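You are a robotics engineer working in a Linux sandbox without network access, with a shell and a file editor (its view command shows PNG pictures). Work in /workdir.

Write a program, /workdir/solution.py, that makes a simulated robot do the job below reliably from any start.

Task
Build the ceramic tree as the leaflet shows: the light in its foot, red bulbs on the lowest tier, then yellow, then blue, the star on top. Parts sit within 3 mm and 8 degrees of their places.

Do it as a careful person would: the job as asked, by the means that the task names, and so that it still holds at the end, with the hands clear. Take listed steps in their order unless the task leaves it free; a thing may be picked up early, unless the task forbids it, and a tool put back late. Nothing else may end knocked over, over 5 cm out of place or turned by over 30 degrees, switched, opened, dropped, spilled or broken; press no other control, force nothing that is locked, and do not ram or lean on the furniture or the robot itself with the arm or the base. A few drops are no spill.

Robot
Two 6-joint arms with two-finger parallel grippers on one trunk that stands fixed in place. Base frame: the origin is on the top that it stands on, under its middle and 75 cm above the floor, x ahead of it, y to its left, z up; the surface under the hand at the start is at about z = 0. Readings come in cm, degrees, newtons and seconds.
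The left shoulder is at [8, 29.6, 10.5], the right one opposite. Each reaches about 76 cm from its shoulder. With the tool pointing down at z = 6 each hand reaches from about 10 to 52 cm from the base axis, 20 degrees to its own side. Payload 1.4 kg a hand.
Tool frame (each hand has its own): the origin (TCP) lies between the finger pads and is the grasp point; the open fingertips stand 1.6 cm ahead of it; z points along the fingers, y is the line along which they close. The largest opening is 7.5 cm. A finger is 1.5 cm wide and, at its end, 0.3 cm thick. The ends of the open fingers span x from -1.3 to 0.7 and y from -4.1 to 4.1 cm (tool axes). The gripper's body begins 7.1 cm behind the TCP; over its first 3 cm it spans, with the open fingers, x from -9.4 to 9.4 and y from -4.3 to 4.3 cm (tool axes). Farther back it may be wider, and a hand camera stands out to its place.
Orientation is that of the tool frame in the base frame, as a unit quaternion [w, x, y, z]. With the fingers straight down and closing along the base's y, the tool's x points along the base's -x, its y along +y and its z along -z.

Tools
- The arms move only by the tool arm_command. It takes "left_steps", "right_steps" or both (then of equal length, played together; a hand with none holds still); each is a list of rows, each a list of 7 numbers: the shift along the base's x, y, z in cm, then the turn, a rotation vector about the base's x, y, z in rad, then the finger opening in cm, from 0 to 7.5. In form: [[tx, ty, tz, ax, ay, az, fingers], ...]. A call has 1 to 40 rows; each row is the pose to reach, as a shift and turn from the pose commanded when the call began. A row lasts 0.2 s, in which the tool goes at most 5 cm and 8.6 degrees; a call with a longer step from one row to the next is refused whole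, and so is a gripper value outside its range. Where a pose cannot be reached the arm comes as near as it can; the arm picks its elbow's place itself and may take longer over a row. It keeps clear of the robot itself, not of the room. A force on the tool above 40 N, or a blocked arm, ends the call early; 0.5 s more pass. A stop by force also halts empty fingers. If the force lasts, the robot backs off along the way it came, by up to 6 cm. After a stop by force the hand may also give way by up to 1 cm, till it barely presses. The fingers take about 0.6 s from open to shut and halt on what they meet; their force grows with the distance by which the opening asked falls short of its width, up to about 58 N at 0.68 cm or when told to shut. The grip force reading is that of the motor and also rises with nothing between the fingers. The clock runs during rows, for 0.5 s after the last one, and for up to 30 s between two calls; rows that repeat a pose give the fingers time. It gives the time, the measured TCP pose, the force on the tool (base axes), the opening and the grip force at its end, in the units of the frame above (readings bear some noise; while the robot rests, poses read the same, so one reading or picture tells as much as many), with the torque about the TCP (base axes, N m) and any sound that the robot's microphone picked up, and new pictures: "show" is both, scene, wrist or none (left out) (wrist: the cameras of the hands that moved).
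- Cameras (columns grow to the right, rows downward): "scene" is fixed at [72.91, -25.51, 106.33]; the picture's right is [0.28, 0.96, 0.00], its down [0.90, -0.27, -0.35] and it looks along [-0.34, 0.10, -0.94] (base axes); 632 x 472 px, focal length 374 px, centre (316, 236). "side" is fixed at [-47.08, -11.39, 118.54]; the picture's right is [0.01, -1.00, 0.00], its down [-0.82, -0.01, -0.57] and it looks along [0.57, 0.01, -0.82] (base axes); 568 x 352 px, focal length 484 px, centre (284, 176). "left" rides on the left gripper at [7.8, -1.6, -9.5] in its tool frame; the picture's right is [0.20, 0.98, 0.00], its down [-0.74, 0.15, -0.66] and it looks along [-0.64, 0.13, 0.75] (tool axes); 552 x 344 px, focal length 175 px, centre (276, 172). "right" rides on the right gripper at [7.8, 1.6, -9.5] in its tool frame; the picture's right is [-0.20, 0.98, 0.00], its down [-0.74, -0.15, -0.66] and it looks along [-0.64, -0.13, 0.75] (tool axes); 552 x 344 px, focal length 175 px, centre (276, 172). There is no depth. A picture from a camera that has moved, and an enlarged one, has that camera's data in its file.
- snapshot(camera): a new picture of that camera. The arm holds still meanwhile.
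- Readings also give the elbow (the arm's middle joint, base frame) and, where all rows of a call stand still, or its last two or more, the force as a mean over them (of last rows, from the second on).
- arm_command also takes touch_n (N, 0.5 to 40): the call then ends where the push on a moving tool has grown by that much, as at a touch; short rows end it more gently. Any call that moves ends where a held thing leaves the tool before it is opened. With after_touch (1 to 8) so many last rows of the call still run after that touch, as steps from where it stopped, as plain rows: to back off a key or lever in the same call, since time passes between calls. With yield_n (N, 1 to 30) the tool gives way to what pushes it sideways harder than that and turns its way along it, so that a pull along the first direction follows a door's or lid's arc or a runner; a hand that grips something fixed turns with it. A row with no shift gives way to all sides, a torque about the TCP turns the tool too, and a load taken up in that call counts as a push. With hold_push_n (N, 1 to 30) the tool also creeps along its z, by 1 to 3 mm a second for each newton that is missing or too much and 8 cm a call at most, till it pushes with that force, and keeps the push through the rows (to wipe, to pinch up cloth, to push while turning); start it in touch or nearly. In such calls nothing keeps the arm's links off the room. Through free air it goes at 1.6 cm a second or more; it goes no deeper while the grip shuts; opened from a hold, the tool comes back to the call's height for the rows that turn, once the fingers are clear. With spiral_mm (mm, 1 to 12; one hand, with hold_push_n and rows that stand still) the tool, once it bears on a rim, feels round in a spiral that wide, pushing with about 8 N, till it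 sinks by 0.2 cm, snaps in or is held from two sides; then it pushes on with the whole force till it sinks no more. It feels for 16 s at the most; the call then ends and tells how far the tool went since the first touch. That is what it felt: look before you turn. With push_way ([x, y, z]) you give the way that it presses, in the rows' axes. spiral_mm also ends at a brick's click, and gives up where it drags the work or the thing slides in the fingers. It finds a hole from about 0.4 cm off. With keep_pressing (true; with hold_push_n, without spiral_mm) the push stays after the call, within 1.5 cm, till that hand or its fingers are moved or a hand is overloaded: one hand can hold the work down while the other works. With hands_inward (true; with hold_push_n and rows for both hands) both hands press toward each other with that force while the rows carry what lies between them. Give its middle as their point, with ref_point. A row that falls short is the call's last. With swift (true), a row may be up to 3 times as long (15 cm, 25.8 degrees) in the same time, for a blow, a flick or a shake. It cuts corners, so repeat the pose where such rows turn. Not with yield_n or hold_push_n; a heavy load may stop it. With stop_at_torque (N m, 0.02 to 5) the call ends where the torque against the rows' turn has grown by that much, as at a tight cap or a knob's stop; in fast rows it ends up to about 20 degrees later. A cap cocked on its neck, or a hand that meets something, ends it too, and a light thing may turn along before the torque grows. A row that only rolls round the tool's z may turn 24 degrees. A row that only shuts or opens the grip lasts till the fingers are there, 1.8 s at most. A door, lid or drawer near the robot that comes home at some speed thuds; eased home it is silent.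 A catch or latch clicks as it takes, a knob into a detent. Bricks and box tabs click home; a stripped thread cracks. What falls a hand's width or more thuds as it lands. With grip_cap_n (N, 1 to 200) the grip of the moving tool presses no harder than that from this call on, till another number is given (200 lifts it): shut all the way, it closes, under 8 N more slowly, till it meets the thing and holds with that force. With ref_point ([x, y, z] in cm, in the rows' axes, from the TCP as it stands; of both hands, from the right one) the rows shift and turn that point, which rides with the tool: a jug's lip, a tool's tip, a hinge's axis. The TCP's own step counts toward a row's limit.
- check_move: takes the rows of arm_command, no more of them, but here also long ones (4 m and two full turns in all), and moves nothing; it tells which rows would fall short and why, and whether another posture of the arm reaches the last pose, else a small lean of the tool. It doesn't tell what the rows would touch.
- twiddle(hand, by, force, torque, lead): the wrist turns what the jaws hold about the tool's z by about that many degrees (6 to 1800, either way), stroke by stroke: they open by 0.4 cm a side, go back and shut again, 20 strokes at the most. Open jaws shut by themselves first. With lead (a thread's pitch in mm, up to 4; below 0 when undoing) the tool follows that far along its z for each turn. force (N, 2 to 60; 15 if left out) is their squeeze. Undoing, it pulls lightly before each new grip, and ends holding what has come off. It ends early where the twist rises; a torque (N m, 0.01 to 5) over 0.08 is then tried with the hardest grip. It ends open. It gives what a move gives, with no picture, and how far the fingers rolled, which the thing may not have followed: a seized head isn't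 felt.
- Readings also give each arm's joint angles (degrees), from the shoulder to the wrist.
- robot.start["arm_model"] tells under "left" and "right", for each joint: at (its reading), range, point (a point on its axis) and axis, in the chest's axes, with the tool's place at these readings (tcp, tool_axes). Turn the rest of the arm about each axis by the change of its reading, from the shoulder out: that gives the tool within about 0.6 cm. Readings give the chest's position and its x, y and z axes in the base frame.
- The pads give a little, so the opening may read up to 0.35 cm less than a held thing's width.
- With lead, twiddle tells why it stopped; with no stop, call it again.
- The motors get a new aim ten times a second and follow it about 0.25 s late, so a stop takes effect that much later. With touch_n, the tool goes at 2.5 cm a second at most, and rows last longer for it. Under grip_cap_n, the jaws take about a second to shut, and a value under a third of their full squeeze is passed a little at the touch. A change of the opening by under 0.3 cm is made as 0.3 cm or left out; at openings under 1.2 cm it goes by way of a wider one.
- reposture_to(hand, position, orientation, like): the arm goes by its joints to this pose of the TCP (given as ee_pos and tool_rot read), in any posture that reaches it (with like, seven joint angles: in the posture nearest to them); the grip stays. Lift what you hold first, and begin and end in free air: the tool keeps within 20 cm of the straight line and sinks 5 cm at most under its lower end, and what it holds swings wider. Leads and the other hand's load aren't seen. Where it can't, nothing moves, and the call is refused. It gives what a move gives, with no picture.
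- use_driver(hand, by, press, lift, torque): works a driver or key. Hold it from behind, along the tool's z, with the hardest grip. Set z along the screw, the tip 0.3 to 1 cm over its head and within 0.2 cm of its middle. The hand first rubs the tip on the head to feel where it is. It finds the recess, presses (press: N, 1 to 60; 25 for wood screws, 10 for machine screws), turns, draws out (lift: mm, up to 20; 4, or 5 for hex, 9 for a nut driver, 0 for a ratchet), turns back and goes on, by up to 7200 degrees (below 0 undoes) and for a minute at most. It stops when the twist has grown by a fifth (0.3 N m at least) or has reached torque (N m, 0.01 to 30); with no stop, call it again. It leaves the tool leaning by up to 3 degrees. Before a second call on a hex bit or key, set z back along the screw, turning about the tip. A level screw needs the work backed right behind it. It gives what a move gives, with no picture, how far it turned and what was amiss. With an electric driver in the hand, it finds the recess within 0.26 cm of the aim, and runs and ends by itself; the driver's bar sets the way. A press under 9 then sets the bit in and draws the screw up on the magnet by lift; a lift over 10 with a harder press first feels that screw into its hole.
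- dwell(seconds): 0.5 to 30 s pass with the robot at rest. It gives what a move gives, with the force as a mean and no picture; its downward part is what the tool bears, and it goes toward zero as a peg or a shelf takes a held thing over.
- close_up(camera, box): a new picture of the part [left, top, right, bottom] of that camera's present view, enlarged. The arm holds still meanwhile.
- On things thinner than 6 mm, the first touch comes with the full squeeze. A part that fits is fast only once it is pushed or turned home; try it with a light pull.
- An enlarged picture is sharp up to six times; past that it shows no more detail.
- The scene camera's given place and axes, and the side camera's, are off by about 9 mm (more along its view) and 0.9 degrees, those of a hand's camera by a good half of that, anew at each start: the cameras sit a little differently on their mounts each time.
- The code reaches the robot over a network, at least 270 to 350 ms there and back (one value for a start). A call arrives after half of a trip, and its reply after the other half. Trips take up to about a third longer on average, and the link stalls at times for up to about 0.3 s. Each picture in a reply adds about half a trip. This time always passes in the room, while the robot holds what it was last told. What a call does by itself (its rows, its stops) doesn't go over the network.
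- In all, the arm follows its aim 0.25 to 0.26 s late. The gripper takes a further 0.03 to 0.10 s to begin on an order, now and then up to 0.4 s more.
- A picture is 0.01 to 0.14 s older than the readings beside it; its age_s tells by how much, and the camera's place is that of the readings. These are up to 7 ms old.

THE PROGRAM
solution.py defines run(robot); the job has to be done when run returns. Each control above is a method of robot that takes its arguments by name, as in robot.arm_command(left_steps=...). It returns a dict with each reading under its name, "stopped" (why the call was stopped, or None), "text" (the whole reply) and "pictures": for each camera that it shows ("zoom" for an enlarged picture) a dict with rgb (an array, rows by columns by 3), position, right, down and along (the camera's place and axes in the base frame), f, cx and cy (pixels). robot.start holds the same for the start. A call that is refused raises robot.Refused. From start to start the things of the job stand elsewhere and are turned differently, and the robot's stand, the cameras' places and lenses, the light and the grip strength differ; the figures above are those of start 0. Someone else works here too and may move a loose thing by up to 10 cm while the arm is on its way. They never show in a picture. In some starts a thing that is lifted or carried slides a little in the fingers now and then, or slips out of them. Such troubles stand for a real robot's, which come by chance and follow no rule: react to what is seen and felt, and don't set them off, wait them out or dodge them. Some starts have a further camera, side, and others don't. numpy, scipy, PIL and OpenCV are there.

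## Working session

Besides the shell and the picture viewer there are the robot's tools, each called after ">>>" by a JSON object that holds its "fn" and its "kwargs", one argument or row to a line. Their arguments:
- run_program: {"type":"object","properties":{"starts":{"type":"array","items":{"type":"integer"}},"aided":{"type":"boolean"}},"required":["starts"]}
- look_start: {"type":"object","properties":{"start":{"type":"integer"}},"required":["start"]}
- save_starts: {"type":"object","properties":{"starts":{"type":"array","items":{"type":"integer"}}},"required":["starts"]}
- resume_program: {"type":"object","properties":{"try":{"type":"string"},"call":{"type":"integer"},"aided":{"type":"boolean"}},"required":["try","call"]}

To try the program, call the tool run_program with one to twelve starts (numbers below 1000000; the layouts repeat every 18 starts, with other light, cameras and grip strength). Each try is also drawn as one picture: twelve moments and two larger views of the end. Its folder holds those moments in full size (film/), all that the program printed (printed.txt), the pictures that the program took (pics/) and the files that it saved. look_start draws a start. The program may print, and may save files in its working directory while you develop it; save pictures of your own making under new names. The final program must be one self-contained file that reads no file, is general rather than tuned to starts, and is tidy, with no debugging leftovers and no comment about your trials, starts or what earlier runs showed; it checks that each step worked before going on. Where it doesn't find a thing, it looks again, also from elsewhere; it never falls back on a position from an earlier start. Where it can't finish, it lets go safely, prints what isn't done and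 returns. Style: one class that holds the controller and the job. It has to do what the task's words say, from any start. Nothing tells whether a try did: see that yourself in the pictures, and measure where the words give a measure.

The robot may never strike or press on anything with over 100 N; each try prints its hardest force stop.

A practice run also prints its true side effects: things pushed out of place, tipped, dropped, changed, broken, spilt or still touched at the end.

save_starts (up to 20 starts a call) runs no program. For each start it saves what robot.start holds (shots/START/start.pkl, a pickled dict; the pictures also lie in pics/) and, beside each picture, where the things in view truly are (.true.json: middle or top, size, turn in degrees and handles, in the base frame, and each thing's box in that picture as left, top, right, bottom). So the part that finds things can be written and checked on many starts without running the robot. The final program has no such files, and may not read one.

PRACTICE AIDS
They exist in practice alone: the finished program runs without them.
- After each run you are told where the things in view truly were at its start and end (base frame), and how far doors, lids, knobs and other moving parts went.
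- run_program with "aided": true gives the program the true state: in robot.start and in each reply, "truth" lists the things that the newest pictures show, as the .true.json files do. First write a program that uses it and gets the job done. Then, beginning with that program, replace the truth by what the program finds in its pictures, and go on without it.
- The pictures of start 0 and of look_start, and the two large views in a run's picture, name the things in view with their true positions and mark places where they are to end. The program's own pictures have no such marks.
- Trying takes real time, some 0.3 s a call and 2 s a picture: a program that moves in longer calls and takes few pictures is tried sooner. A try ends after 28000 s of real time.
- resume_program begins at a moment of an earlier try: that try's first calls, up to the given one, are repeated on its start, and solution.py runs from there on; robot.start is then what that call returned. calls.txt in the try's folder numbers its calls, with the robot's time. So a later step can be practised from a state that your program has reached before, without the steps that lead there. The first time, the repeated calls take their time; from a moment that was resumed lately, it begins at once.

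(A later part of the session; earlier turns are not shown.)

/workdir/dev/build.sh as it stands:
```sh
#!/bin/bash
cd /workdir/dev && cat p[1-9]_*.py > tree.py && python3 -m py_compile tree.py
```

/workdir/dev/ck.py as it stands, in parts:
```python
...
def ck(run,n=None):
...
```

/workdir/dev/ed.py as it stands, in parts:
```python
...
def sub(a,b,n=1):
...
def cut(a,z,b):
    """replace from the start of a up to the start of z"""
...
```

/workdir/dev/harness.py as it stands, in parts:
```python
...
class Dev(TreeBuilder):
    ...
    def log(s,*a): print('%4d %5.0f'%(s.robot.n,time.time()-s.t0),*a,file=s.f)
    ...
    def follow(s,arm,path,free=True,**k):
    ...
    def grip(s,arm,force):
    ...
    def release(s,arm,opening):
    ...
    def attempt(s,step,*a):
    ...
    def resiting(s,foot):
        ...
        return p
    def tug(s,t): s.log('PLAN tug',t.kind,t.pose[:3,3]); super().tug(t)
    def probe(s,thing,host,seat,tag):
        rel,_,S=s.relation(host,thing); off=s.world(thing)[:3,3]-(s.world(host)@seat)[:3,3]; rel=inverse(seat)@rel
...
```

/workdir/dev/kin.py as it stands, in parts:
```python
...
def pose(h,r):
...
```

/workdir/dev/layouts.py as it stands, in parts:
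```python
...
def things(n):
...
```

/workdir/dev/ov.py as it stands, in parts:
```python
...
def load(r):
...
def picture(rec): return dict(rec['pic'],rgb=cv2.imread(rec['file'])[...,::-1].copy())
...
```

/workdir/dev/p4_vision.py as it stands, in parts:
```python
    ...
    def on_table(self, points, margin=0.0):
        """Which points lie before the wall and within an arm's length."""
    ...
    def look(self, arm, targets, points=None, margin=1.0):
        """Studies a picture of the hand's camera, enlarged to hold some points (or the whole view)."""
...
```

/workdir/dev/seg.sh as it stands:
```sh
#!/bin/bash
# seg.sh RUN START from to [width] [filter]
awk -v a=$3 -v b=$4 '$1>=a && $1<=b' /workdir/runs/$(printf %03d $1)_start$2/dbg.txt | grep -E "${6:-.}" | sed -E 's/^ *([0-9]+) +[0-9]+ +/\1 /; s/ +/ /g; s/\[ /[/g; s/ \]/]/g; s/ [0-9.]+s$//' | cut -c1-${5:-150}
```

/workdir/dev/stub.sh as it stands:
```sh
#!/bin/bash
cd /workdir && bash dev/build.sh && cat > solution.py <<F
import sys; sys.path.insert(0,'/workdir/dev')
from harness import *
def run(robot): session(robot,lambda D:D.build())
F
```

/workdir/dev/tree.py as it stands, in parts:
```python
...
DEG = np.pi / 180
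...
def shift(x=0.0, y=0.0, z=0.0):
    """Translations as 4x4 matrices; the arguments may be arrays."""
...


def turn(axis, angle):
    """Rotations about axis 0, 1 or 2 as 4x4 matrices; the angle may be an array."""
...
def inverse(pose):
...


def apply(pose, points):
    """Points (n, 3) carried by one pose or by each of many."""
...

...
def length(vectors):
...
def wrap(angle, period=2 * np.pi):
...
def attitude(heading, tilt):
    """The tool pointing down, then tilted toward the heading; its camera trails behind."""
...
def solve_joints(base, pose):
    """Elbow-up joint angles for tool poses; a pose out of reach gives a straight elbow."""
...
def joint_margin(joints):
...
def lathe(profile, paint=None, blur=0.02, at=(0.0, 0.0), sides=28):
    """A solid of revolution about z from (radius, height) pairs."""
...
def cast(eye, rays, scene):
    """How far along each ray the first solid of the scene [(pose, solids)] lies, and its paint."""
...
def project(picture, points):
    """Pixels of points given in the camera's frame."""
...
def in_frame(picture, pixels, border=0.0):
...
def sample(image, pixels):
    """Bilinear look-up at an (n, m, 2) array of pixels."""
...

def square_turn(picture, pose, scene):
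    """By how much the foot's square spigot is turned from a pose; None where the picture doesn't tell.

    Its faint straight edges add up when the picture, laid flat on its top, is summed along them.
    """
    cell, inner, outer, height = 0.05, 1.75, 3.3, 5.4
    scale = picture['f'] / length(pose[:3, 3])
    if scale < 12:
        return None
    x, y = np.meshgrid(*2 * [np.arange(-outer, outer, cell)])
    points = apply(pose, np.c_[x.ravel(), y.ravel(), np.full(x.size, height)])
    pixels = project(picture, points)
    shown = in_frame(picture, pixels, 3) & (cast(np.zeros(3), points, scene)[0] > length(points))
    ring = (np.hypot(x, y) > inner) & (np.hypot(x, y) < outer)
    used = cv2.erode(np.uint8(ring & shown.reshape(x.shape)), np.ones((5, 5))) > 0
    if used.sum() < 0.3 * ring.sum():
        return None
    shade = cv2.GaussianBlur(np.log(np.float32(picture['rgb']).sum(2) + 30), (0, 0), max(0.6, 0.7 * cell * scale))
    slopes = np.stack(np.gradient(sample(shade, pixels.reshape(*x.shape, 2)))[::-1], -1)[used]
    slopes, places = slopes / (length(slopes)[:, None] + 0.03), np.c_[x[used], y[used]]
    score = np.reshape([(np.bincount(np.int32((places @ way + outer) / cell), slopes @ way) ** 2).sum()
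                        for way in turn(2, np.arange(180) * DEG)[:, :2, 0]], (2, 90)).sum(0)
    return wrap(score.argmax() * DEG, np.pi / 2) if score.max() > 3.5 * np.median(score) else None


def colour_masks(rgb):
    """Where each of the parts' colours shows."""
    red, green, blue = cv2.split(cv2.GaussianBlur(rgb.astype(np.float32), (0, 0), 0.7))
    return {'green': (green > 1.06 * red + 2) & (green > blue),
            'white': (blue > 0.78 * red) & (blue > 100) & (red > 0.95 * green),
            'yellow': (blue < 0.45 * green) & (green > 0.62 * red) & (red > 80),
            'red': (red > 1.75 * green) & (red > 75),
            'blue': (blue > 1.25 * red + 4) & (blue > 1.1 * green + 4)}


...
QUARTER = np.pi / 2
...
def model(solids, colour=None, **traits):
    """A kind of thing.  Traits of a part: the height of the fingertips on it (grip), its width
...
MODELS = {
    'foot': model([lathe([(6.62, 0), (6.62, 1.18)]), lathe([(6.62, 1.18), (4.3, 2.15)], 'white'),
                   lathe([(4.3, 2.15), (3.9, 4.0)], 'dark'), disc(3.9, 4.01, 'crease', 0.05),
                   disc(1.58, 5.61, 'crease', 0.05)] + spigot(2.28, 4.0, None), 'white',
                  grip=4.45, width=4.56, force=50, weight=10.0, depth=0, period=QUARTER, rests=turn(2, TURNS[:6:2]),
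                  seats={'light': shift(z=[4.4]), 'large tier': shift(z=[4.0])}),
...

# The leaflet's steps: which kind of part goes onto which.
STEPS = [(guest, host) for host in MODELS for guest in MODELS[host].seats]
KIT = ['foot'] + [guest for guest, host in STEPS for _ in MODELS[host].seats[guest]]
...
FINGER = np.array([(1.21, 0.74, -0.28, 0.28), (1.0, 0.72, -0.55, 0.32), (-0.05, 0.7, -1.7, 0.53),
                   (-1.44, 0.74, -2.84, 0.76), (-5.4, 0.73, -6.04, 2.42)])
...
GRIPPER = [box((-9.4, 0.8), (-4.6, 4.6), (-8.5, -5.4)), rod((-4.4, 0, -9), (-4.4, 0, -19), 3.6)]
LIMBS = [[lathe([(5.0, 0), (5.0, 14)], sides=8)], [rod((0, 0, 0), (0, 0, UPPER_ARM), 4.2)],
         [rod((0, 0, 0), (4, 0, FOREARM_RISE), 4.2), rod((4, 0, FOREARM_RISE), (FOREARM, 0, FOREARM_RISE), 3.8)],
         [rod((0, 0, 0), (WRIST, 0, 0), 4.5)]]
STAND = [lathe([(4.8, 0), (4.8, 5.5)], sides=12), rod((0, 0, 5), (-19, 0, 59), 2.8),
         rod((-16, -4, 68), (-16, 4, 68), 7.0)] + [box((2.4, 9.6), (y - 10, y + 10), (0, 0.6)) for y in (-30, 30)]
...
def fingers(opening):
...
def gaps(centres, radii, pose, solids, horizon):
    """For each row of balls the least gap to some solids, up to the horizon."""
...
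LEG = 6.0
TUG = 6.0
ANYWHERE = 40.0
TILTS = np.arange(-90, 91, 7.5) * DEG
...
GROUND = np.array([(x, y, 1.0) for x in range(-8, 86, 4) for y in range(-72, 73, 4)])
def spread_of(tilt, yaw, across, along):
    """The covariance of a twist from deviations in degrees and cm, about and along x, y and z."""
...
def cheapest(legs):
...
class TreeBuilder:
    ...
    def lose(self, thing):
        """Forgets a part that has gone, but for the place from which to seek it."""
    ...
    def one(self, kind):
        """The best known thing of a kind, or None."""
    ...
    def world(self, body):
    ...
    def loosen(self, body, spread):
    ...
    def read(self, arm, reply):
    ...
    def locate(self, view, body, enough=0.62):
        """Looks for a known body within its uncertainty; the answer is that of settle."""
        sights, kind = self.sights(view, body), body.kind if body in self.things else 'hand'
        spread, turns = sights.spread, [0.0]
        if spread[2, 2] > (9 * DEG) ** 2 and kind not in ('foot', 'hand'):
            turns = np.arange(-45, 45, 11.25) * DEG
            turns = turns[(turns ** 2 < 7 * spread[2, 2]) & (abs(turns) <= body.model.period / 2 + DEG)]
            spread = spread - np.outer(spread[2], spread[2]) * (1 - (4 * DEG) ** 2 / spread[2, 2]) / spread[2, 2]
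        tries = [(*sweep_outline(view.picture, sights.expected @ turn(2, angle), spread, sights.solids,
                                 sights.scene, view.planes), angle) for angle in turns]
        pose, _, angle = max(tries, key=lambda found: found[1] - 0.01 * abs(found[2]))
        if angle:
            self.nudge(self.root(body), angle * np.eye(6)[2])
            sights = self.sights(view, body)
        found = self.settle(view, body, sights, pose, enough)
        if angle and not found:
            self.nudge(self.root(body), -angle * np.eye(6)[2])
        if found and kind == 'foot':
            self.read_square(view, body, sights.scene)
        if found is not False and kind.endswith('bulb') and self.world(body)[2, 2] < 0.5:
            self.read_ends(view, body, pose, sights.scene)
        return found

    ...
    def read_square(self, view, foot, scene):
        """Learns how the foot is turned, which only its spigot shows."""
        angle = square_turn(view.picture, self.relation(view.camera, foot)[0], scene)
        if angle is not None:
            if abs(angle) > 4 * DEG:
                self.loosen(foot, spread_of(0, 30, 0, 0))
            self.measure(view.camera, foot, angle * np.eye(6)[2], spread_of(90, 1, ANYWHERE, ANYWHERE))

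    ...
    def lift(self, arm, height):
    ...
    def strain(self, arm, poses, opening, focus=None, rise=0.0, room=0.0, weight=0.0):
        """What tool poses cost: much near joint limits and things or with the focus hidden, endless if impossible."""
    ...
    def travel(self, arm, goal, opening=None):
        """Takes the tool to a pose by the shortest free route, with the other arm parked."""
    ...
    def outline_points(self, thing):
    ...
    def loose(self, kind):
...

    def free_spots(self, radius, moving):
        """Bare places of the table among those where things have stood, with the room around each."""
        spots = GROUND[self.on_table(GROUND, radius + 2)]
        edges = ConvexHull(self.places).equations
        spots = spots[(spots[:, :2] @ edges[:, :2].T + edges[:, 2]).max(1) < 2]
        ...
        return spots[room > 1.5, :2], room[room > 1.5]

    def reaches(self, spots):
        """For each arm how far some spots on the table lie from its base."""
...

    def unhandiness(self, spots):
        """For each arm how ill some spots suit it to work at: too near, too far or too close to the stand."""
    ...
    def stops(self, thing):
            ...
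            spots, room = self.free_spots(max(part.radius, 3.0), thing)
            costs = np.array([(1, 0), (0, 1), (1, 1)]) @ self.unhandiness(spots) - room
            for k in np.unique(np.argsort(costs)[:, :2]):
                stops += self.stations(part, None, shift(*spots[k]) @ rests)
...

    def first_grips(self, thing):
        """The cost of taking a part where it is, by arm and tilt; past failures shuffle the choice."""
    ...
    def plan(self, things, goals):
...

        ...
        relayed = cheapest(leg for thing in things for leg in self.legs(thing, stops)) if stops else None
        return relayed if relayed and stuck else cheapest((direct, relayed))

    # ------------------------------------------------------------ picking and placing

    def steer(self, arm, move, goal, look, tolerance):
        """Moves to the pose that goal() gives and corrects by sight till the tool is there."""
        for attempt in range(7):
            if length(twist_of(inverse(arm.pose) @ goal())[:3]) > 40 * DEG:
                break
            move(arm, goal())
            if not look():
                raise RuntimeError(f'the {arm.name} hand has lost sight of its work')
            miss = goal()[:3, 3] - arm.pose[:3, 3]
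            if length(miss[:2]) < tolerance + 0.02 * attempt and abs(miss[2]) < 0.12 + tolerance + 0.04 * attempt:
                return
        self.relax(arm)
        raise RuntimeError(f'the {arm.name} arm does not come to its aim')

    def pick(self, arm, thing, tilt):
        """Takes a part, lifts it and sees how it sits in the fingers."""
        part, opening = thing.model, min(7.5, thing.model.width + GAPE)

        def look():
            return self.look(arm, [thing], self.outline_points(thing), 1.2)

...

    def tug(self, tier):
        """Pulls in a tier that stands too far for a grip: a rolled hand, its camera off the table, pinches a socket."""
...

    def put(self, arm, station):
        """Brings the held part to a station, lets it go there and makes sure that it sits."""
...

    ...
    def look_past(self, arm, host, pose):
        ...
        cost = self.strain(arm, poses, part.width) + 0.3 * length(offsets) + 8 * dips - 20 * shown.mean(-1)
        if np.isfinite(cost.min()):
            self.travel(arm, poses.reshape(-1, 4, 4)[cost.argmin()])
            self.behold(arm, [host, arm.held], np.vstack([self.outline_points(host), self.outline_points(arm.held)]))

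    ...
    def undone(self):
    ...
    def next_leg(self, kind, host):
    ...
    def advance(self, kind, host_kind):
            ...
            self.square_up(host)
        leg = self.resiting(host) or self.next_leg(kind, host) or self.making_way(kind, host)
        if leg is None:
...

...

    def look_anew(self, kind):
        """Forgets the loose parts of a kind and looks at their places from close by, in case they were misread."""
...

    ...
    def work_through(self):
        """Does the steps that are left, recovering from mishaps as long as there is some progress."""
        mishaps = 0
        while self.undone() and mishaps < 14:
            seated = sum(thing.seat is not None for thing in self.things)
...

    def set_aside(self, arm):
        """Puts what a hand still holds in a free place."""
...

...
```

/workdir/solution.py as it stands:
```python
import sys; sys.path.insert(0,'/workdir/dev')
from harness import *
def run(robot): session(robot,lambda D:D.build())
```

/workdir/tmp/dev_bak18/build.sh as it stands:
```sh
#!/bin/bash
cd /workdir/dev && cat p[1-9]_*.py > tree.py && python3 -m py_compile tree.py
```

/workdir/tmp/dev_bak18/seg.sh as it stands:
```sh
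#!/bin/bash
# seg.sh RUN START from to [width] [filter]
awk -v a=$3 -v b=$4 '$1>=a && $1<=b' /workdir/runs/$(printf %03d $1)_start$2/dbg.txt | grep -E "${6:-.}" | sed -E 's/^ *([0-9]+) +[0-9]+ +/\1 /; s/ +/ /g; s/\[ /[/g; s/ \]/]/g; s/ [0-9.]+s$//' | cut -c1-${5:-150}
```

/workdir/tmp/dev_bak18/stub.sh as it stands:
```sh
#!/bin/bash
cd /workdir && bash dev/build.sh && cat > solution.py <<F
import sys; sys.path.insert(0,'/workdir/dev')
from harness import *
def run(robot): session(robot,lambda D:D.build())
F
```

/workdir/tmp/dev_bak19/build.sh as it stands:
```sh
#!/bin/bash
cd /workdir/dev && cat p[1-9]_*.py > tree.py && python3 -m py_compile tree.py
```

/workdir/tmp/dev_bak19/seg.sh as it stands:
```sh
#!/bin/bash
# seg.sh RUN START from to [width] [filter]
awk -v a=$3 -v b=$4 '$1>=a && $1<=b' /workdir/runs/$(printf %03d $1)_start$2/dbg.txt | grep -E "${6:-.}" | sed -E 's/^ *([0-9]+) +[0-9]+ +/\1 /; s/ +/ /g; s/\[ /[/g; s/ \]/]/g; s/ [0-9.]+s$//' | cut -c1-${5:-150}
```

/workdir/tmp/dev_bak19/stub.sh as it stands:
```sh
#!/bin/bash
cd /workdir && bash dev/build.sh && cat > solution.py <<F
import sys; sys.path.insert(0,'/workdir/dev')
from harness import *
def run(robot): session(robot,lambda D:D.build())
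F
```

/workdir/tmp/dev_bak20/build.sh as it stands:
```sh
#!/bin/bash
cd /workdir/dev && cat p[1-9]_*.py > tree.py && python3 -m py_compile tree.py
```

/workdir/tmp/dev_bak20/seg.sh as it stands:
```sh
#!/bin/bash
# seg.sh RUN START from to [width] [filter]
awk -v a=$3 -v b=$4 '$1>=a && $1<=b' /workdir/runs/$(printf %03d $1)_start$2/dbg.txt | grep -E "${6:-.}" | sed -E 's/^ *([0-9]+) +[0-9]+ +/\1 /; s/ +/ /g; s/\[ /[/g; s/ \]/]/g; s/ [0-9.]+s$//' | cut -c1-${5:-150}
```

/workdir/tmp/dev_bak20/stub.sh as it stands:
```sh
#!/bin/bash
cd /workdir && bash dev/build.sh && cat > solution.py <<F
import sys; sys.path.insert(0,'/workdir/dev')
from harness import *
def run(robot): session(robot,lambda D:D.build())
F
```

```bash
cd /workdir; cp -r dev tmp/dev_bak31; cd dev; python3 - <<'E'
from ed import *
cut("def square_turn(picture, pose, scene):","def colour_masks(rgb):",'''def square_turn(picture, pose, scene):
    """By how much the foot's square spigot is turned from a pose; None where the picture doesn't tell.

    For each turn the faint slopes of brightness are summed along the top, the base and the corner of each side.
    """
    scale, yaws = picture['f'] / length(pose[:3, 3]), np.arange(240) * 1.5 * DEG
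    if scale < 7:
        return None
    edges = np.linspace([(2.2, -1.9, 5.52), (2.28, -2, 4), (2.23, 2.23, 4.1)],
                        [(2.2, 1.9, 5.52), (2.28, 2, 4), (2.23, 2.23, 5.3)], 17, axis=1)
    points = apply(pose @ turn(2, yaws), edges.reshape(-1, 3)).reshape(-1, 3)
    pixels = project(picture, points).reshape(len(yaws), 3, -1, 2)
    shown = in_frame(picture, pixels, 3) & (cast(np.zeros(3), points, scene)[0] > length(points)).reshape(-1, 3, 17)
    facing = turn(2, yaws)[:, :3, 0] @ inverse(pose)[:3, 3] > 2.28
    shown[:, 1:] &= np.c_[facing, facing | np.roll(facing, -60)][..., None]
    spans = pixels[:, :, -1:] - pixels[:, :, :1]
    along = spans / length(spans)[..., None]
    across = along[..., ::-1] * (1, -1)
    shade = cv2.GaussianBlur(np.log(np.float32(picture['rgb']).sum(2) + 30), (0, 0), max(0.6, 0.035 * scale))
    slopes = np.stack(np.gradient(shade)[::-1], -1) * max(1, scale / 20)
    slopes, best = np.float32(slopes / (length(slopes)[..., None] + 0.03)), 0
    for offset in np.linspace(-0.12, 0.12, 7) * scale:
        met = sample(slopes, (pixels + offset * across).reshape(-1, 17, 2)).reshape(pixels.shape) * shown[..., None]
        best = np.maximum(best, abs((met * across).sum(-1).mean(-1)) - abs((met * along).sum(-1)).mean(-1))
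    score = (best ** 2 * length(spans)[..., 0] / scale).reshape(4, -1, 3).sum((0, 2))
    angle = yaws[score.argmax()]
    rivals = abs(wrap(yaws[:len(score)] - angle, QUARTER)) > 12.5 * DEG
    return wrap(angle, QUARTER) if score.max() > max(1, 2 * score[rivals].max()) else None


''')
sub("if found and kind == 'foot':","if found and kind == 'foot' and view.camera.parent:")
sub("angle * np.eye(6)[2], spread_of(90, 1, ANYWHERE, ANYWHERE))","angle * np.eye(6)[2], spread_of(90, 1.3, ANYWHERE, ANYWHERE))")
sub("if abs(angle) > 4 * DEG:\n                self.loosen(foot","if abs(angle) > 5 * DEG:\n                self.loosen(foot")
E
bash build.sh; cd ..; cat > tmp/k7.py <<'E'
import sys; sys.path[:0]=['/workdir/dev','/workdir']
from tree import *
import pickle,time
S=pickle.load(open('/workdir/tmp/feet.pkl','rb'))
def scene_of(s): return [(p,MODELS[k].solids) for k,p in s['scene']]+[(p,fingers(max(w,0))+GRIPPER) for p,w in s['hands']]
r=[];t=time.time()
for s in S:
    if s['cam'] in('left','right'):
        a=square_turn(s['pic'],s['pose'],scene_of(s)); r.append((s['scale'],np.nan if a is None else a/DEG))
r=np.array(r); print(len(r),(time.time()-t)/len(r))
for lo,hi in ((0,7),(7,12),(12,16),(16,24),(24,99)):
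    m=r[(r[:,0]>=lo)&(r[:,0]<hi),1]; print(lo,hi,len(m),'acc',np.isfinite(m).sum(),'bad',m[abs(m)>4.6],'sd',np.std(m[abs(m)<4.6]))
E
export OMP_NUM_THREADS=1 OPENBLAS_NUM_THREADS=1; python3 tmp/k7.py; grep -l "left the tool\|slipped" runs/*/dbg.txt | head -30; grep -h "MISHAP.*\(left the tool\|slipped\)" runs/0{19,2[0-9],3[0-9]}_*/dbg.txt
```

```text
203 0.023380016458445584
0 7 0 acc 0 bad [] sd nan
7 12 25 acc 25 bad [] sd 1.6431676725155009
12 16 27 acc 27 bad [] sd 0.9060836905722301
16 24 49 acc 47 bad [-27.  -25.5] sd 1.3928388277184167
24 99 102 acc 100 bad [-27. -27. -27.] sd 0.8200251701172927
runs/015_start7/dbg.txt
runs/018_start22/dbg.txt
runs/019_start43/dbg.txt
runs/025_start5/dbg.txt
runs/027_start59/dbg.txt
runs/027_start64/dbg.txt
runs/031_start77/dbg.txt
  70   162 MISHAP advance RuntimeError the right arm was stopped: stopped in row 7 (right hand): the held thing left the tool; the commanded pose is now the measured one
  56    41 MISHAP tug RuntimeError the right arm was stopped: stopped in row 14 (right hand): the held thing left the tool; the commanded pose is now the measured one
 122   283 MISHAP slide RuntimeError the right arm was stopped: stopped in row 1 (right hand): the held thing left the tool; the commanded pose is now the measured one
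 142   338 MISHAP slide RuntimeError the right arm was stopped: stopped in row 6 (right hand): the held thing left the tool; the commanded pose is now the measured one
 174   423 MISHAP advance RuntimeError the right arm was stopped: stopped in row 1 (right hand): the held thing left the tool; the commanded pose is now the measured one
 175   424 MISHAP recover RuntimeError the right arm was stopped: stopped in row 1 (right hand): the held thing left the tool; the commanded pose is now the measured one
 191   463 MISHAP advance RuntimeError the right arm was stopped: stopped in row 1 (right hand): the held thing left the tool; the commanded pose is now the measured one
 210   515 MISHAP advance RuntimeError the right arm was stopped: stopped in row 1 (right hand): the held thing left the tool; the commanded pose is now the measured one
 107   281 MISHAP advance RuntimeError the left arm was stopped: stopped in row 3 (left hand): the held thing left the tool; the commanded pose is now the measured one
 119   304 MISHAP slide RuntimeError the right arm was stopped: stopped in row 14 (right hand): the held thing left the tool; the commanded pose is now the measured one
 141   357 MISHAP slide RuntimeError the right arm was stopped: stopped in row 21 (right hand): the held thing left the tool; the commanded pose is now the measured one
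 188   468 MISHAP advance RuntimeError the right arm was stopped: stopped in row 12 (right hand): the held thing left the tool; the commanded pose is now the measured one
numpy/_core/_methods.py:222: RuntimeWarning: Degrees of freedom <= 0 for slice
  ret = _var(a, axis=axis, dtype=dtype, out=out, ddof=ddof,
numpy/_core/_methods.py:180: RuntimeWarning: invalid value encountered in divide
  arrmean = um.true_divide(arrmean, div, out=arrmean,
numpy/_core/_methods.py:214: RuntimeWarning: invalid value encountered in scalar divide
  ret = ret.dtype.type(ret / rcount)
```

```bash
cd /workdir; bash dev/seg.sh 031 77 108 160 200 | head -90
```

```text
awk: fatal: cannot open file `/workdir/runs/025_start77/dbg.txt' for reading: No such file or directory
```

```bash
cd /workdir; cat dev/seg.sh; bash dev/seg.sh 31 77 108 200 170 | grep -v " pic " | head -70
```

```text
#!/bin/bash
# seg.sh RUN START from to [width] [filter]
awk -v a=$3 -v b=$4 '$1>=a && $1<=b' /workdir/runs/$(printf %03d $1)_start$2/dbg.txt | grep -E "${6:-.}" | sed -E 's/^ *([0-9]+) +[0-9]+ +/\1 /; s/ +/ /g; s/\[ /[/g; s/ \]/]/g; s/ [0-9.]+s$//' | cut -c1-${5:-150}
108 REL released [-0.09 -0.02 0.14] tilt [0.19 -0.05] yaw -0.0 sd [0.07 0.03 0.1] host [31.98 -24.03 -0.01] ht 0.2
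108 MAKEWAY?
108 PLAN tug large tier [79.2 -15.06 0.]
109 route right [69.8 -12.2 6.1] [16. 53. 55. 19. 9. 30.] miss [0.16 0.06 0.64]
111 route right [69.4 -12.2 5.3] [16. 54. 56. 19. 9. 30.] miss [-0.17 0. -0.22]
113 slide [1.62 0.3 -2.29] miss [0.16 -0.04 0.32] F [-4. -2. 0.] w 2.59
115 slide [-0.13 -0.29 -0.3] miss [0.06 -0.02 -0.08] F [-1. -1. -0.] w 2.59
117 tug [1.71 0.38 -2.2] miss [0.11 0.19 1.33] F [-4. -1. 0.] w 2.29
118 grip -> 1.7 16.9
119 TEXT stopped in row 14 (right hand): the held thing left the tool; the commanded pose is now the measured one
119 MISHAP slide RuntimeError the right arm was stopped: stopped in row 14 (right hand): the held thing left the tool; the commanded pose is now the measured one
120 release -> 2.41 [0.17 0.62 0.43]
121 slide [-0. -0. 6.] miss [0.11 -0.31 -0.16] F [2. 1. -1.] w 2.41
122 SEARCH large tier
124 route right [26.4 -46. 40.6] [-41. -25. 74. 65. -1. -0.] miss [-0.07 -0.06 0.32]
128 MAKEWAY?
128 PLAN tug large tier [79.46 -14.92 -0.]
129 route right [69.6 -12.4 5.9] [17. 54. 53. 22. 17. 36.] miss [0.02 0.1 0.44]
131 route right [69.6 -12.6 5.3] [17. 55. 54. 22. 16. 36.] miss [0.02 -0.11 -0.18]
133 slide [1.48 0.24 -2.32] miss [0.26 0.2 0.21] F [-5. -1. 0.] w 2.41
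135 slide [-0.23 -0.35 -0.17] miss [-0.27 -0.04 -0.82] F [-1. -0. -0.] w 2.41
137 slide [0.26 0.04 0.83] miss [0.01 -0.05 -0.36] F [-2. -1. -1.] w 2.41
139 tug [1.76 0.42 -1.92] miss [-0.04 0.08 1.22] F [-4. -1. 0.] w 2.41
140 grip -> 1.89 15.8
141 TEXT stopped in row 21 (right hand): the held thing left the tool; the commanded pose is now the measured one
141 MISHAP slide RuntimeError the right arm was stopped: stopped in row 21 (right hand): the held thing left the tool; the commanded pose is now the measured one
142 release -> 2.41 [-0.05 -0.11 -0.12]
143 slide [0. 0. 6.] miss [-0.08 0.04 -0.52] F [-2. -2. -1.] w 2.41
144 SEARCH large tier
146 route right [26.7 -45.6 40.6] [-39. -25. 74. 65. 1. 1.] miss [0.18 0.39 0.36]
150 MAKEWAY?
150 PLAN tug large tier [76.91 -13.41 -0.]
151 route right [66.4 -14.1 6.2] [18. 50. 56. 30. 19. 27.] miss [-0.02 -0.14 0.66]
153 route right [66.5 -14.2 5.6] [18. 51. 55. 30. 20. 27.] miss [0.11 -0.21 0.07]
155 slide [1.32 0.55 -2.6] miss [-0.15 0.04 -0.24] F [-3. -0. 0.] w 2.41
157 tug [1.86 0.44 -2.08] miss [0.16 0.02 0.95] F [-6. -2. 2.] w 2.41
158 grip -> 1.63 16.5
159 slide [-5.84 -1.36 0.8] miss [0.4 -0.31 -0.45] F [4. 1. -2.] w 1.48
160 release -> 2.37 [-0.06 0.1 -0.17]
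161 slide [0. 0. 6.] miss [-0.2 -0.23 -1.06] F [-0. 0. -1.] w 2.37
162 SEARCH large tier
164 route right [26.5 -46. 40.7] [-41. -24. 74. 65. -1. -0.] miss [-0.02 -0.06 0.46]
168 PLAN large tier [72.2 -14. -0.] right tilt 68 cost 18.6 -> foot 0 [32. -24. 4.]
169 route right [71.9 -14.6 12.4] [4. 62. 32. 27. -43. -23.] miss [0.17 -0.03 0.36]
170 SWAY 0.33 deg 0.24 cm
171 route right [71.9 -14.4 11.7] [9. 49. 59. 6. -19. -8.] miss [0.14 0.02 -0.34]
172 SWAY 0.32 deg 0.20 cm
173 route right [71.8 -14.4 12.5] [4. 61. 34. 26. -43. -22.] miss [-0.18 0.17 0.53]
175 slide [0.3 -0.25 -4.84] miss [-0.11 -0.16 -1.76] F [3. 0. 0.] w 5.18
177 slide [0. -0.09 1.82] miss [0.07 0.02 0.26] F [-2. 0. -0.] w 5.18
179 alight [-0.09 -0.04 -1.85] miss [-0.01 0.03 -0.28] F [4. 1. -0.] w 5.18
181 alight [-0.08 0.1 0.3] miss [0.02 -0.15 0.75] F [-2. -0. 0.] w 5.18
183 alight [-0.06 0.34 -0.8] miss [-0.06 -0.11 0.59] F [0. -1. 1.] w 5.18
185 alight [0.06 0.15 -0.61] miss [0.1 -0.04 0.23] F [1. -0. 0.] w 5.18
187 grip -> 3.55 32.6
188 TEXT stopped in row 12 (right hand): the held thing left the tool; the commanded pose is now the measured one
188 MISHAP advance RuntimeError the right arm was stopped: stopped in row 12 (right hand): the held thing left the tool; the commanded pose is now the measured one
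189 release -> 3.0 [0.03 0.01 0.17]
189 SEARCH large tier
191 route right [26.4 -45.8 40.3] [-40. -26. 76. 65. -0. -0.] miss [-0.08 0.16 0.09]
195 MAKEWAY?
196 route right [66.3 -15.9 14.1] [13. 44. 51. 35. -2. -1.] miss [0.12 -0.08 0.53]
197 MISHAP advance LookupError no large tier can be brought to its place
197 SEARCH large tier
199 route right [26.5 -45.9 39.7] [-39. -25. 76. 65. 1. 0.] miss [0.05 0.13 -0.49]
```

```bash
cd /workdir/dev; python3 - <<'E'
from ed import *
cut("    def tug(self, tier):","    def put(self, arm, station):",'''    def tug(self, leg):
        """Pulls in a tier that stands too far for a grip by pinching a socket of its rim."""
        arm, tier = leg.arm, leg.thing
        for _ in range(2):
            self.travel(arm, shift(*3 * (Z - leg.away)) @ tier.pose @ leg.hold, 2.4)
            if not self.look(arm, [tier]):
                self.lose(tier)
                raise RuntimeError(f'the {tier.kind} is not where it was')
            leg = self.tugging(tier) or leg
        self.steer(arm, self.slide, lambda: shift(*0.5 * Z - 1.5 * leg.away) @ tier.pose @ leg.hold,
                   lambda: self.look(arm, [tier], self.outline_points(tier), 1.2), 0.2)
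        advances = shift(*np.outer(leg.away, np.linspace(-1.5, 0.9, 9))) @ shift(z=-1.8)
        self.follow(arm, solve_joints(arm.base, advances @ tier.pose @ leg.hold), free=False)
        self.grip(arm, 20)
        self.attempt(self.slide, arm, shift(*0.8 * Z - leg.pull * leg.away) @ arm.pose, 0.8, False)
        self.release(arm, 2.4)
        self.lift(arm, 6)
        self.lose(tier)
        self.look(arm, [])

''')
cut("    def free_spots(self, radius, moving):","    def reaches(self, spots):",'''    def room_at(self, spots, radius, moving):
        """The room that a moving thing of some radius would have around it at some spots."""
        obstacles = [(self.world(thing), thing.solids) for thing in self.things if thing is not moving]
        obstacles += [(np.eye(4), STAND)] + [(arm.frames[0], LIMBS[0]) for arm in self.arms]
        return np.min([gaps(spots[:, None], np.zeros(1), *pair, radius + 6) for pair in obstacles], 0) - radius

    def free_spots(self, radius, moving):
        """Bare places of the table among those where things have stood, with the room around each."""
        spots = GROUND[self.on_table(GROUND, radius + 2)]
        edges = ConvexHull(self.places).equations
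        spots = spots[(spots[:, :2] @ edges[:, :2].T + edges[:, 2]).max(1) < 2]
        room = self.room_at(spots, radius, moving)
        return spots[room > 1.5, :2], room[room > 1.5]

''')
sub("@ self.unhandiness(spots) - room\n","@ self.unhandiness(spots) - room * (1 + part.radius / 5)\n")
sub('''        return relayed if relayed and stuck else cheapest((direct, relayed))
''','''        return relayed if relayed and stuck else cheapest((direct, relayed))

    def tugging(self, tier):
        """How a far tier can be pulled nearer by a rolled hand, which has its camera off the table; or None."""
        reaches = self.reaches(tier.pose[:2, 3])
        if tier.parent or not tier.kind.endswith('tier') or reaches.min() < HANDY_REACH + 2:
            return None
        arm = self.arms[reaches.argmin()]
        heading = np.arctan2(*(tier.pose - arm.base)[1::-1, 3])
        away = turn(2, heading)[:3, 0]
        swings, tilts, rolls = np.mgrid[-30:31:7.5, 30:66:2.5, -45:46:7.5].reshape(3, -1) * DEG
        holds = attitude(heading + swings, tilts) @ turn(2, rolls) @ shift(-FINGER[0, 1], 0, -FINGER[0, 0])
        poses = shift(*apply(tier.pose, tier.model.sockets).T[:2], 1.2)[:, None] @ holds
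        cost = self.strain(arm, poses, 2.4, room=-0.15) + 12 * rolls ** 2
        cost[joint_margin(solve_joints(arm.base, shift(*away) @ poses)) < 2 * DEG] = np.inf
        legs, pulls = [], np.linspace(0, max(reaches.min() - HANDY_REACH, 5), 5)[1:]
        rooms = self.room_at(tier.pose[:3, 3] + Z - np.outer(pulls, away), tier.model.radius, tier)
        for pull in pulls[np.minimum.accumulate(rooms) > -0.5]:
            left = np.isfinite(cost)
            cost[left] = np.maximum(cost[left], self.strain(arm, shift(*-pull * away) @ poses[left], 2.4, room=-0.15))
            legs.append(SimpleNamespace(thing=tier, arm=arm, away=away, pull=pull, cost=cost.min() - 1.5 * pull,
                                        hold=inverse(tier.pose) @ poses.reshape(-1, 4, 4)[cost.argmin()]))
        return cheapest(legs)
''')
sub("TUG = 6.0\n","HANDY_REACH = 62.0\nPATIENCE = 36\n")
cut("        leg = self.resiting(host) or","    def look_anew(self, kind):",'''        leg = self.resiting(host) or self.clearing(kind) or self.next_leg(kind, host)
        if leg is None or leg.cost > 2 * LEG and leg.thing.kind == kind:
            if pull := self.tugging(self.loose(kind)[0]):
                return self.tug(pull)
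        leg = leg or self.making_way(kind, host)
        if leg is None:
            self.look_anew(kind)
            raise LookupError(f'no {kind} can be brought to its place')
        leg.thing.failures += 1
        if leg.arm.held is None:
            self.pick(leg.arm, leg.thing, leg.tilt)
        self.put(leg.arm, leg.station)
        leg.thing.failures -= 1

    def bystanders(self, kind, spots):
        """The loose parts of other kinds that lie near some spots, the nearest first; none while a hand is full."""
        if any(arm.held for arm in self.arms):
            return []
        others = [(length(spots - self.world(thing)[:3, 3]).min() - thing.model.radius, thing)
                  for other in set(KIT[1:]) - {kind} for thing in self.loose(other)]
        return [thing for distance, thing in sorted(others, key=lambda pair: pair[0]) if distance < 18]

    def removal(self, thing, spots):
        """The leg that takes a part well away from some spots, or None."""
        stops, present = self.stops(thing), length(spots - self.world(thing)[:3, 3]).min()
        for stop in stops:
            distance = length(spots - (self.world(stop.host) @ stop.seats[0])[:3, 3]).min()
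            stop.onward = max(0.0, 22 - distance) ** 2 / 5 if distance > present + 3 else np.inf
        return cheapest(self.legs(thing, stops)) if stops else None

    def clearing(self, kind):
        """Before a tier goes on, the leg that takes away a loose part which the grown tree would hem in, or None."""
        foot = self.one('foot')
        for other in self.bystanders(kind, foot.pose[None, :3, 3]) if kind.endswith('tier') else ():
            present = self.first_grips(other).min()
            foot.solids = foot.model.solids + GROWN_TREE
            hemmed = self.first_grips(other).min() > present + LEG
            foot.solids = foot.model.solids
            if hemmed and other.failures < 2 and (leg := self.removal(other, foot.pose[None, :3, 3])):
                return leg
        return None

    def making_way(self, kind, host):
        """The leg that takes away a loose part which keeps those of a kind from their seats, or None."""
        spots = np.array([self.world(thing)[:3, 3] for thing in self.loose(kind) + [host]])
        for other in self.bystanders(kind, spots)[:5]:
            self.things.remove(other)
            blocks = self.next_leg(kind, host) is not None
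            self.things.append(other)
            if blocks and (leg := self.removal(other, spots)):
                return leg
        return None

''')
cut("        mishaps = 0\n","    def set_aside(self, arm):",'''        patience = PATIENCE
        while self.undone() and patience > 0:
            seated = sum(thing.seat is not None for thing in self.things)
            trouble = self.attempt(self.advance, *self.undone()[0])
            if trouble:
                self.attempt(self.recover)
            patience -= 8 if isinstance(trouble, LookupError) else 2 if trouble else 1
            if sum(thing.seat is not None for thing in self.things) > seated:
                patience = PATIENCE

''')
sub("# The leaflet's steps:","GROWN_TREE = [lathe([(7.9, 4), (7.9, 8.4), (5.2, 16.8), (2.0, 25)], sides=12)]\n\n# The leaflet's steps:")
sub("        if np.isfinite(cost.min()):\n            self.travel(arm, poses.reshape","        cost[shown.mean(-1) < 0.35] = np.inf\n        if np.isfinite(cost.min()):\n            self.travel(arm, poses.reshape")
E
python3 - <<'E'
import re
s=open('/workdir/dev/harness.py').read()
s=s.replace("    def tug(s,t): s.log('PLAN tug',t.kind,t.pose[:3,3]); super().tug(t)\n","""    def tug(s,l): s.log('PLAN tug',l.thing.kind,l.thing.pose[:3,3],'pull %.1f cost %.1f'%(l.pull,l.cost)); super().tug(l)
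    def clearing(s,*a):
        p=super().clearing(*a)
        if p: s.log('PLAN clearing',p.thing.kind,s.world(p.thing)[:3,3],p.arm.name,p.tilt/DEG,p.cost,(s.world(p.station.host)@p.station.seats[0])[:3,3])
        return p
""")
open('/workdir/dev/harness.py','w').write(s)
E
bash build.sh; cat ck.py res.sh; cd ..; cat > tmp/k8.py <<'E'
import sys; sys.path[:0]=['/workdir/dev','/workdir']
from ck import *
import time
for r,n in (('31:77',108),('31:78',49),('31:78',105)):
    D=ck(r,n)
    for k in ('large tier','medium tier','small tier'):
        for t in D.loose(k):
            t0=time.time(); l=D.tugging(t)
            print(r,n,k,t.pose[:3,3],D.reaches(t.pose[:2,3]), None if l is None else (l.pull,l.cost,np.arccos(-(t.pose@l.hold)[2,2])/DEG),time.time()-t0)
    t0=time.time(); c=D.clearing('large tier'); print('clear',c and (c.thing.kind,c.cost),time.time()-t0, D.one('foot').pose[:3,3])
E
python3 tmp/k8.py
```

```text
import sys; sys.path[:0]=['/workdir/dev','/workdir']
from harness import *
import ov,glob
def ck(run,n=None):
    d=ov.rundir(run); cks=sorted(int(f.split('_')[-1][:-4]) for f in glob.glob(d+'/ck_*.pkl')); n=max(c for c in cks if n is None or c<=n)
    D=Dev.__new__(Dev); D.f=open(os.devnull,'w'); D.t0=time.time(); D.recs=[]; D.robot=SimpleNamespace(n=n,Refused=Exception); D.restore(d+'/ck_%d.pkl'%n); os.chdir('/workdir/tmp'); return D
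def names(D,arm): return ['table','own0','own1']+[t.kind for t in D.things if t is not arm.held]+['keepout','plinth','o0','o1','o2','o3','ohand']
#!/bin/bash
# res.sh RUN START CK LEGS : stub that resumes from a checkpoint and does so many legs
cd /workdir && bash dev/build.sh && cat > solution.py <<F
import sys; sys.path.insert(0,'/workdir/dev')
from harness import *
def body(D):
    for k in range($4):
        if not D.undone(): break
        if D.attempt(D.advance,*D.undone()[0]): D.attempt(D.recover)
def run(robot): session(robot,body,'/workdir/runs/$(printf %03d $1)_start$2/ck_$3.pkl')
F
31:77 108 large tier [ 79.2  -15.06   0.  ] [86.22 73.71] (np.float64(11.706681281552306), np.float64(-11.09612951322616), np.float64(55.000000000000036)) 0.33137965202331543
31:77 108 medium tier [80.09 11.76 -0.  ] [76.47 84.05] (np.float64(14.471114652408275), np.float64(-10.171742595981236), np.float64(62.4999999999999)) 0.06118130683898926
31:77 108 small tier [24.45 22.64  0.  ] [20.08 55.12] None 2.9802322387695312e-05
clear None 0.43526768684387207 [ 31.98 -24.03  -0.01]
31:78 49 large tier [79.01 -9.59 -0.  ] [82.75 75.46] (np.float64(10.091781397702128), np.float64(-5.502212531904366), np.float64(59.99999999999996)) 0.12948966026306152
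31:78 49 medium tier [68.01 13.09 -0.  ] [63.95 75.37] None 3.075599670410156e-05
31:78 49 small tier [ 27.38 -12.98  -0.  ] [47.79 27.24] None 2.193450927734375e-05
clear None 0.41133880615234375 [51.83 -1.04 -0.01]
31:78 105 large tier [79.19 -9.3  -0.01] [82.51 75.4 ] (np.float64(13.399278694175436), np.float64(-11.240826669915226), np.float64(57.49999999999997)) 0.16480326652526855
31:78 105 medium tier [68.17 13.26 -0.  ] [63.79 75.26] None 2.765655517578125e-05
31:78 105 small tier [ 27.82 -12.82  -0.01] [47.69 27.33] None 1.9788742065429688e-05
clear ('blue bulb', np.float64(3.192883916124842)) 1.4587552547454834 [ 39.95 -20.02  -0.  ]
```

```bash
cd /workdir; bash dev/res.sh 31 77 108 3
```

```text
(no output)
```

>>> {"fn": "resume_program", "kwargs": {
  "try": "031_start77",
  "call": 108
}}

```text
start 77: the program ran to its end; ended at 278 s after 48 calls; force stops 0; side effects: none; picture: runs/032_start77/film.png
truly, at the start (base frame, cm): tree foot middle [58.1, 7.3, 2.8], turned 82.0 degrees; battery light middle [42.7, -18.7, 1.3], turned 138.0 degrees; large tree tier middle [79.3, -15.6, 3.0], turned 14.0 degrees; red peg bulb middle [32.8, -13.8, 1.9], turned -128.0 degrees; red peg bulb middle [21.4, -7.9, 1.9], turned -111.0 degrees; red peg bulb middle [30.2, -9.0, 1.9], turned 7.0 degrees; red peg bulb middle [42.6, 9.6, 1.9], turned 137.0 degrees; medium tree tier middle [80.2, 11.1, 2.8], turned 131.0 degrees; yellow peg bulb middle [32.6, 11.5, 1.9], turned -29.0 degrees; yellow peg bulb middle [49.5, -14.4, 1.9], turned 44.0 degrees; yellow peg bulb middle [53.0, -3.2, 1.9], turned 25.0 degrees; yellow peg bulb middle [47.0, -3.3, 1.9], turned -171.0 degrees; small tree tier middle [24.9, 22.0, 2.6], turned -92.0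 degrees; blue peg bulb middle [56.7, 17.7, 1.9], turned -151.0 degrees; blue peg bulb middle [58.1, -15.0, 1.9], turned -67.0 degrees; blue peg bulb middle [14.1, 4.4, 1.9], turned -134.0 degrees
truly, at the end (base frame, cm): tree foot middle [32.3, -24.4, 2.8], turned 149.0 degrees; battery light middle [32.2, -24.5, 5.7], turned 63.0 degrees; large tree tier middle [32.3, -24.4, 7.0], turned 59.0 degrees; red peg bulb middle [32.8, -13.8, 1.9], turned -128.0 degrees; red peg bulb middle [21.4, -7.9, 1.9], turned -111.0 degrees; red peg bulb middle [30.2, -9.0, 1.9], turned 7.0 degrees; red peg bulb middle [42.6, 9.6, 1.9], turned 137.0 degrees; medium tree tier middle [80.2, 11.1, 2.8], turned 131.0 degrees; yellow peg bulb middle [32.6, 11.5, 1.9], turned -29.0 degrees; yellow peg bulb middle [49.5, -14.4, 1.9], turned 44.0 degrees; yellow peg bulb middle [53.0, -3.2, 1.9], turned 25.0 degrees; yellow peg bulb middle [47.0, -3.3, 1.9], turned -171.0 degrees; small tree tier middle [24.9, 22.0, 2.6], turned -92.0 degrees; blue peg bulb middle [56.7, 17.7, 1.9], turned -151.0 degrees; blue peg bulb middle [58.1, -15.0, 1.9], turned -67.0 degrees; blue peg bulb middle [14.1, 4.4, 1.9], turned -134.0 degrees
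```

```bash
cd /workdir; bash dev/seg.sh 32 77 108 200 170 | grep -v " pic " | head -50
```

```text
108 PLAN tug large tier [79.2 -15.06 0.] pull 11.7 cost -11.1
109 route right [69.6 -12.1 5.9] [18. 52. 59. 16. 17. 36.] miss [0.06 0.08 0.49]
111 route right [69.3 -12.3 5.] [18. 52. 60. 16. 17. 35.] miss [-0.16 -0.15 -0.41]
113 slide [1.64 0.39 -2.11] miss [0.27 -0.03 0.46] F [-3. -1. -0.] w 2.59
115 slide [-0.38 -0.16 -0.43] miss [-0.18 -0.03 -0.92] F [1. 1. 0.] w 2.59
117 slide [0.19 0.04 1.04] miss [0.11 -0.1 0.1] F [3. 1. -1.] w 2.59
119 tug [2.28 0.57 -2.3] miss [0.21 0.25 1.54] F [-4. -2. 0.] w 2.29
120 grip -> 1.7 16.2
122 slide [-11.43 -2.3 0.8] miss [0.06 -0.02 -0.31] F [3. 1. -2.] w 1.59
123 release -> 2.41 [-0.1 -0.11 -0.2]
124 slide [0. 0. 6.] miss [-0.04 -0.16 -0.32] F [1. 1. 0.] w 2.41
125 SEARCH large tier
127 route right [26.4 -45.7 41.] [-40. -25. 73. 66. -1. -0.] miss [-0.08 0.22 0.76]
131 PLAN large tier [69.5 -16.5 -0.] right tilt 52 cost 5.8 -> foot 0 [32. -24. 4.]
132 route right [69.1 -16.6 12.6] [10. 51. 44. 33. -9. -7.] miss [0.08 0.03 0.46]
134 slide [-0.09 0.05 -5.08] miss [-0.05 -0.21 -1.16] F [-2. -0. -0.] w 5.22
136 slide [0.05 -0.12 1.15] miss [-0.04 -0.02 -0.37] F [4. 1. -0.] w 5.22
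138 slide [0.05 -0. 0.5] miss [-0.02 0.07 -0.16] F [-0. -1. -0.] w 5.22
140 alight [0. -0.07 -1.32] miss [-0.07 0.11 0.14] F [1. -1. 0.] w 5.22
142 grip -> 3.55 33.4
143 slide [0. 0. 6.] miss [0.34 0.07 1.76] F [-5. -1. -4.] w 3.55
145 route right [40.3 -39. 15.2] [-24. 14. 82. 80. -32. -82.] miss [0.04 0.08 -0.86]
147 route right [31.6 -24.4 16.1] [-11. -24. 123. 57. -48. -59.] miss [-0.17 -0.03 0.03]
149 alight [0.18 0.02 -3.58] miss [0.1 0.04 -0.09] F [-0. -0. -2.] w 3.55
151 alight [-0.1 0. 0.1] miss [0.06 0.04 -0.01] F [1. -0. -2.] w 3.55
152 REL aligned [0.06 0.02 2.04] tilt [0.14 0.1] yaw 0.0 sd [0.07 0.05 0.07] host [31.97 -24.03 -0.01] ht 0.2
153 slide [0. 0. -2.24] miss [0.01 -0. 0.18] F [-0. -2. 0.] w 3.55
153 REL down [0.06 0.03 -0.02] tilt [0.11 -0.02] yaw 0.2 sd [0.08 0.1 0.11] host [31.97 -24.03 -0.01] ht 0.2
154 release -> 5.14 [-0.04 0.06 0.37]
155 slide [0. 0. 3.15] miss [0.07 0.03 0.65] F [1. -0. -1.] w 5.14
156 REL released [0.04 -0.03 -0.06] tilt [-0.12 -0.04] yaw 0.0 sd [0.14 0.08 0.11] host [31.97 -24.03 -0.01] ht 0.2
156 leaflet [51.74 24.38 0.03] yaw 90 tilt 0.2 seen 0 sd [1.45 0.71 0.63]
156 small tier [24.45 22.63 0.] yaw -2 tilt 0.0 seen 12 sd [0.3 0.16 0.13]
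156 tip [39.89 15.57 0.01] yaw 0 tilt 0.0 seen 22 sd [0.4 0.14 0.11]
156 foot [31.98 -24.03 -0.01] yaw 59 tilt 0.2 seen 40 sd [0.48 0.1 0.12]
156 star [24.78 3.57 0.71] yaw 90 tilt 0.6 seen 15 sd [0.69 0.13 0.12]
156 yellow bulb [49.26 -13.95 -0.01] yaw 0 tilt 0.1 seen 12 sd [0.1 0.11 0.11]
156 yellow bulb [52.71 -2.67 -0.02] yaw 0 tilt 0.2 seen 17 sd [0.1 0.11 0.11]
156 yellow bulb [46.67 -2.79 -0.] yaw -0 tilt 0.0 seen 12 sd [0.1 0.11 0.11]
156 yellow bulb [32.2 12.08 -0.] yaw 0 tilt 0.4 seen 16 sd [0.1 0.13 0.12]
156 red bulb [32.43 -13.36 -0.] yaw -0 tilt 0.1 seen 8 sd [0.1 0.11 0.11]
156 red bulb [29.8 -8.53 -0.] yaw 0 tilt 0.1 seen 10 sd [0.1 0.11 0.12]
156 red bulb [20.96 -7.47 -0.01] yaw -0 tilt 0.2 seen 10 sd [0.1 0.11 0.13]
156 blue bulb [13.56 4.97 -0.] yaw -0 tilt 0.1 seen 9 sd [0.1 0.12 0.15]
156 board [24.8 3.56 0.09] yaw 0 tilt 0.0 seen 22 sd [0.24 0.12 0.12]
156 medium tier [80.07 11.73 0.] yaw 41 tilt 0.1 seen 25 sd [0.26 0.13 0.2]
156 red bulb [42.27 10.21 -0.] yaw -0 tilt 0.3 seen 12 sd [0.1 0.13 0.11]
156 blue bulb [57.81 -14.49 -0.] yaw 0 tilt 0.2 seen 11 sd [0.1 0.11 0.13]
156 blue bulb [8.67 12.54 0.] yaw 0 tilt 0.1 seen 6 sd [0.1 0.14 0.17]
156 blue bulb [56.39 18.38 0.] yaw -0 tilt 0.4 seen 18 sd [0.1 0.15 0.13]
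```

```bash
cd /workdir; bash dev/stub.sh; cat solution.py
```

```text
import sys; sys.path.insert(0,'/workdir/dev')
from harness import *
def run(robot): session(robot,lambda D:D.build())
```

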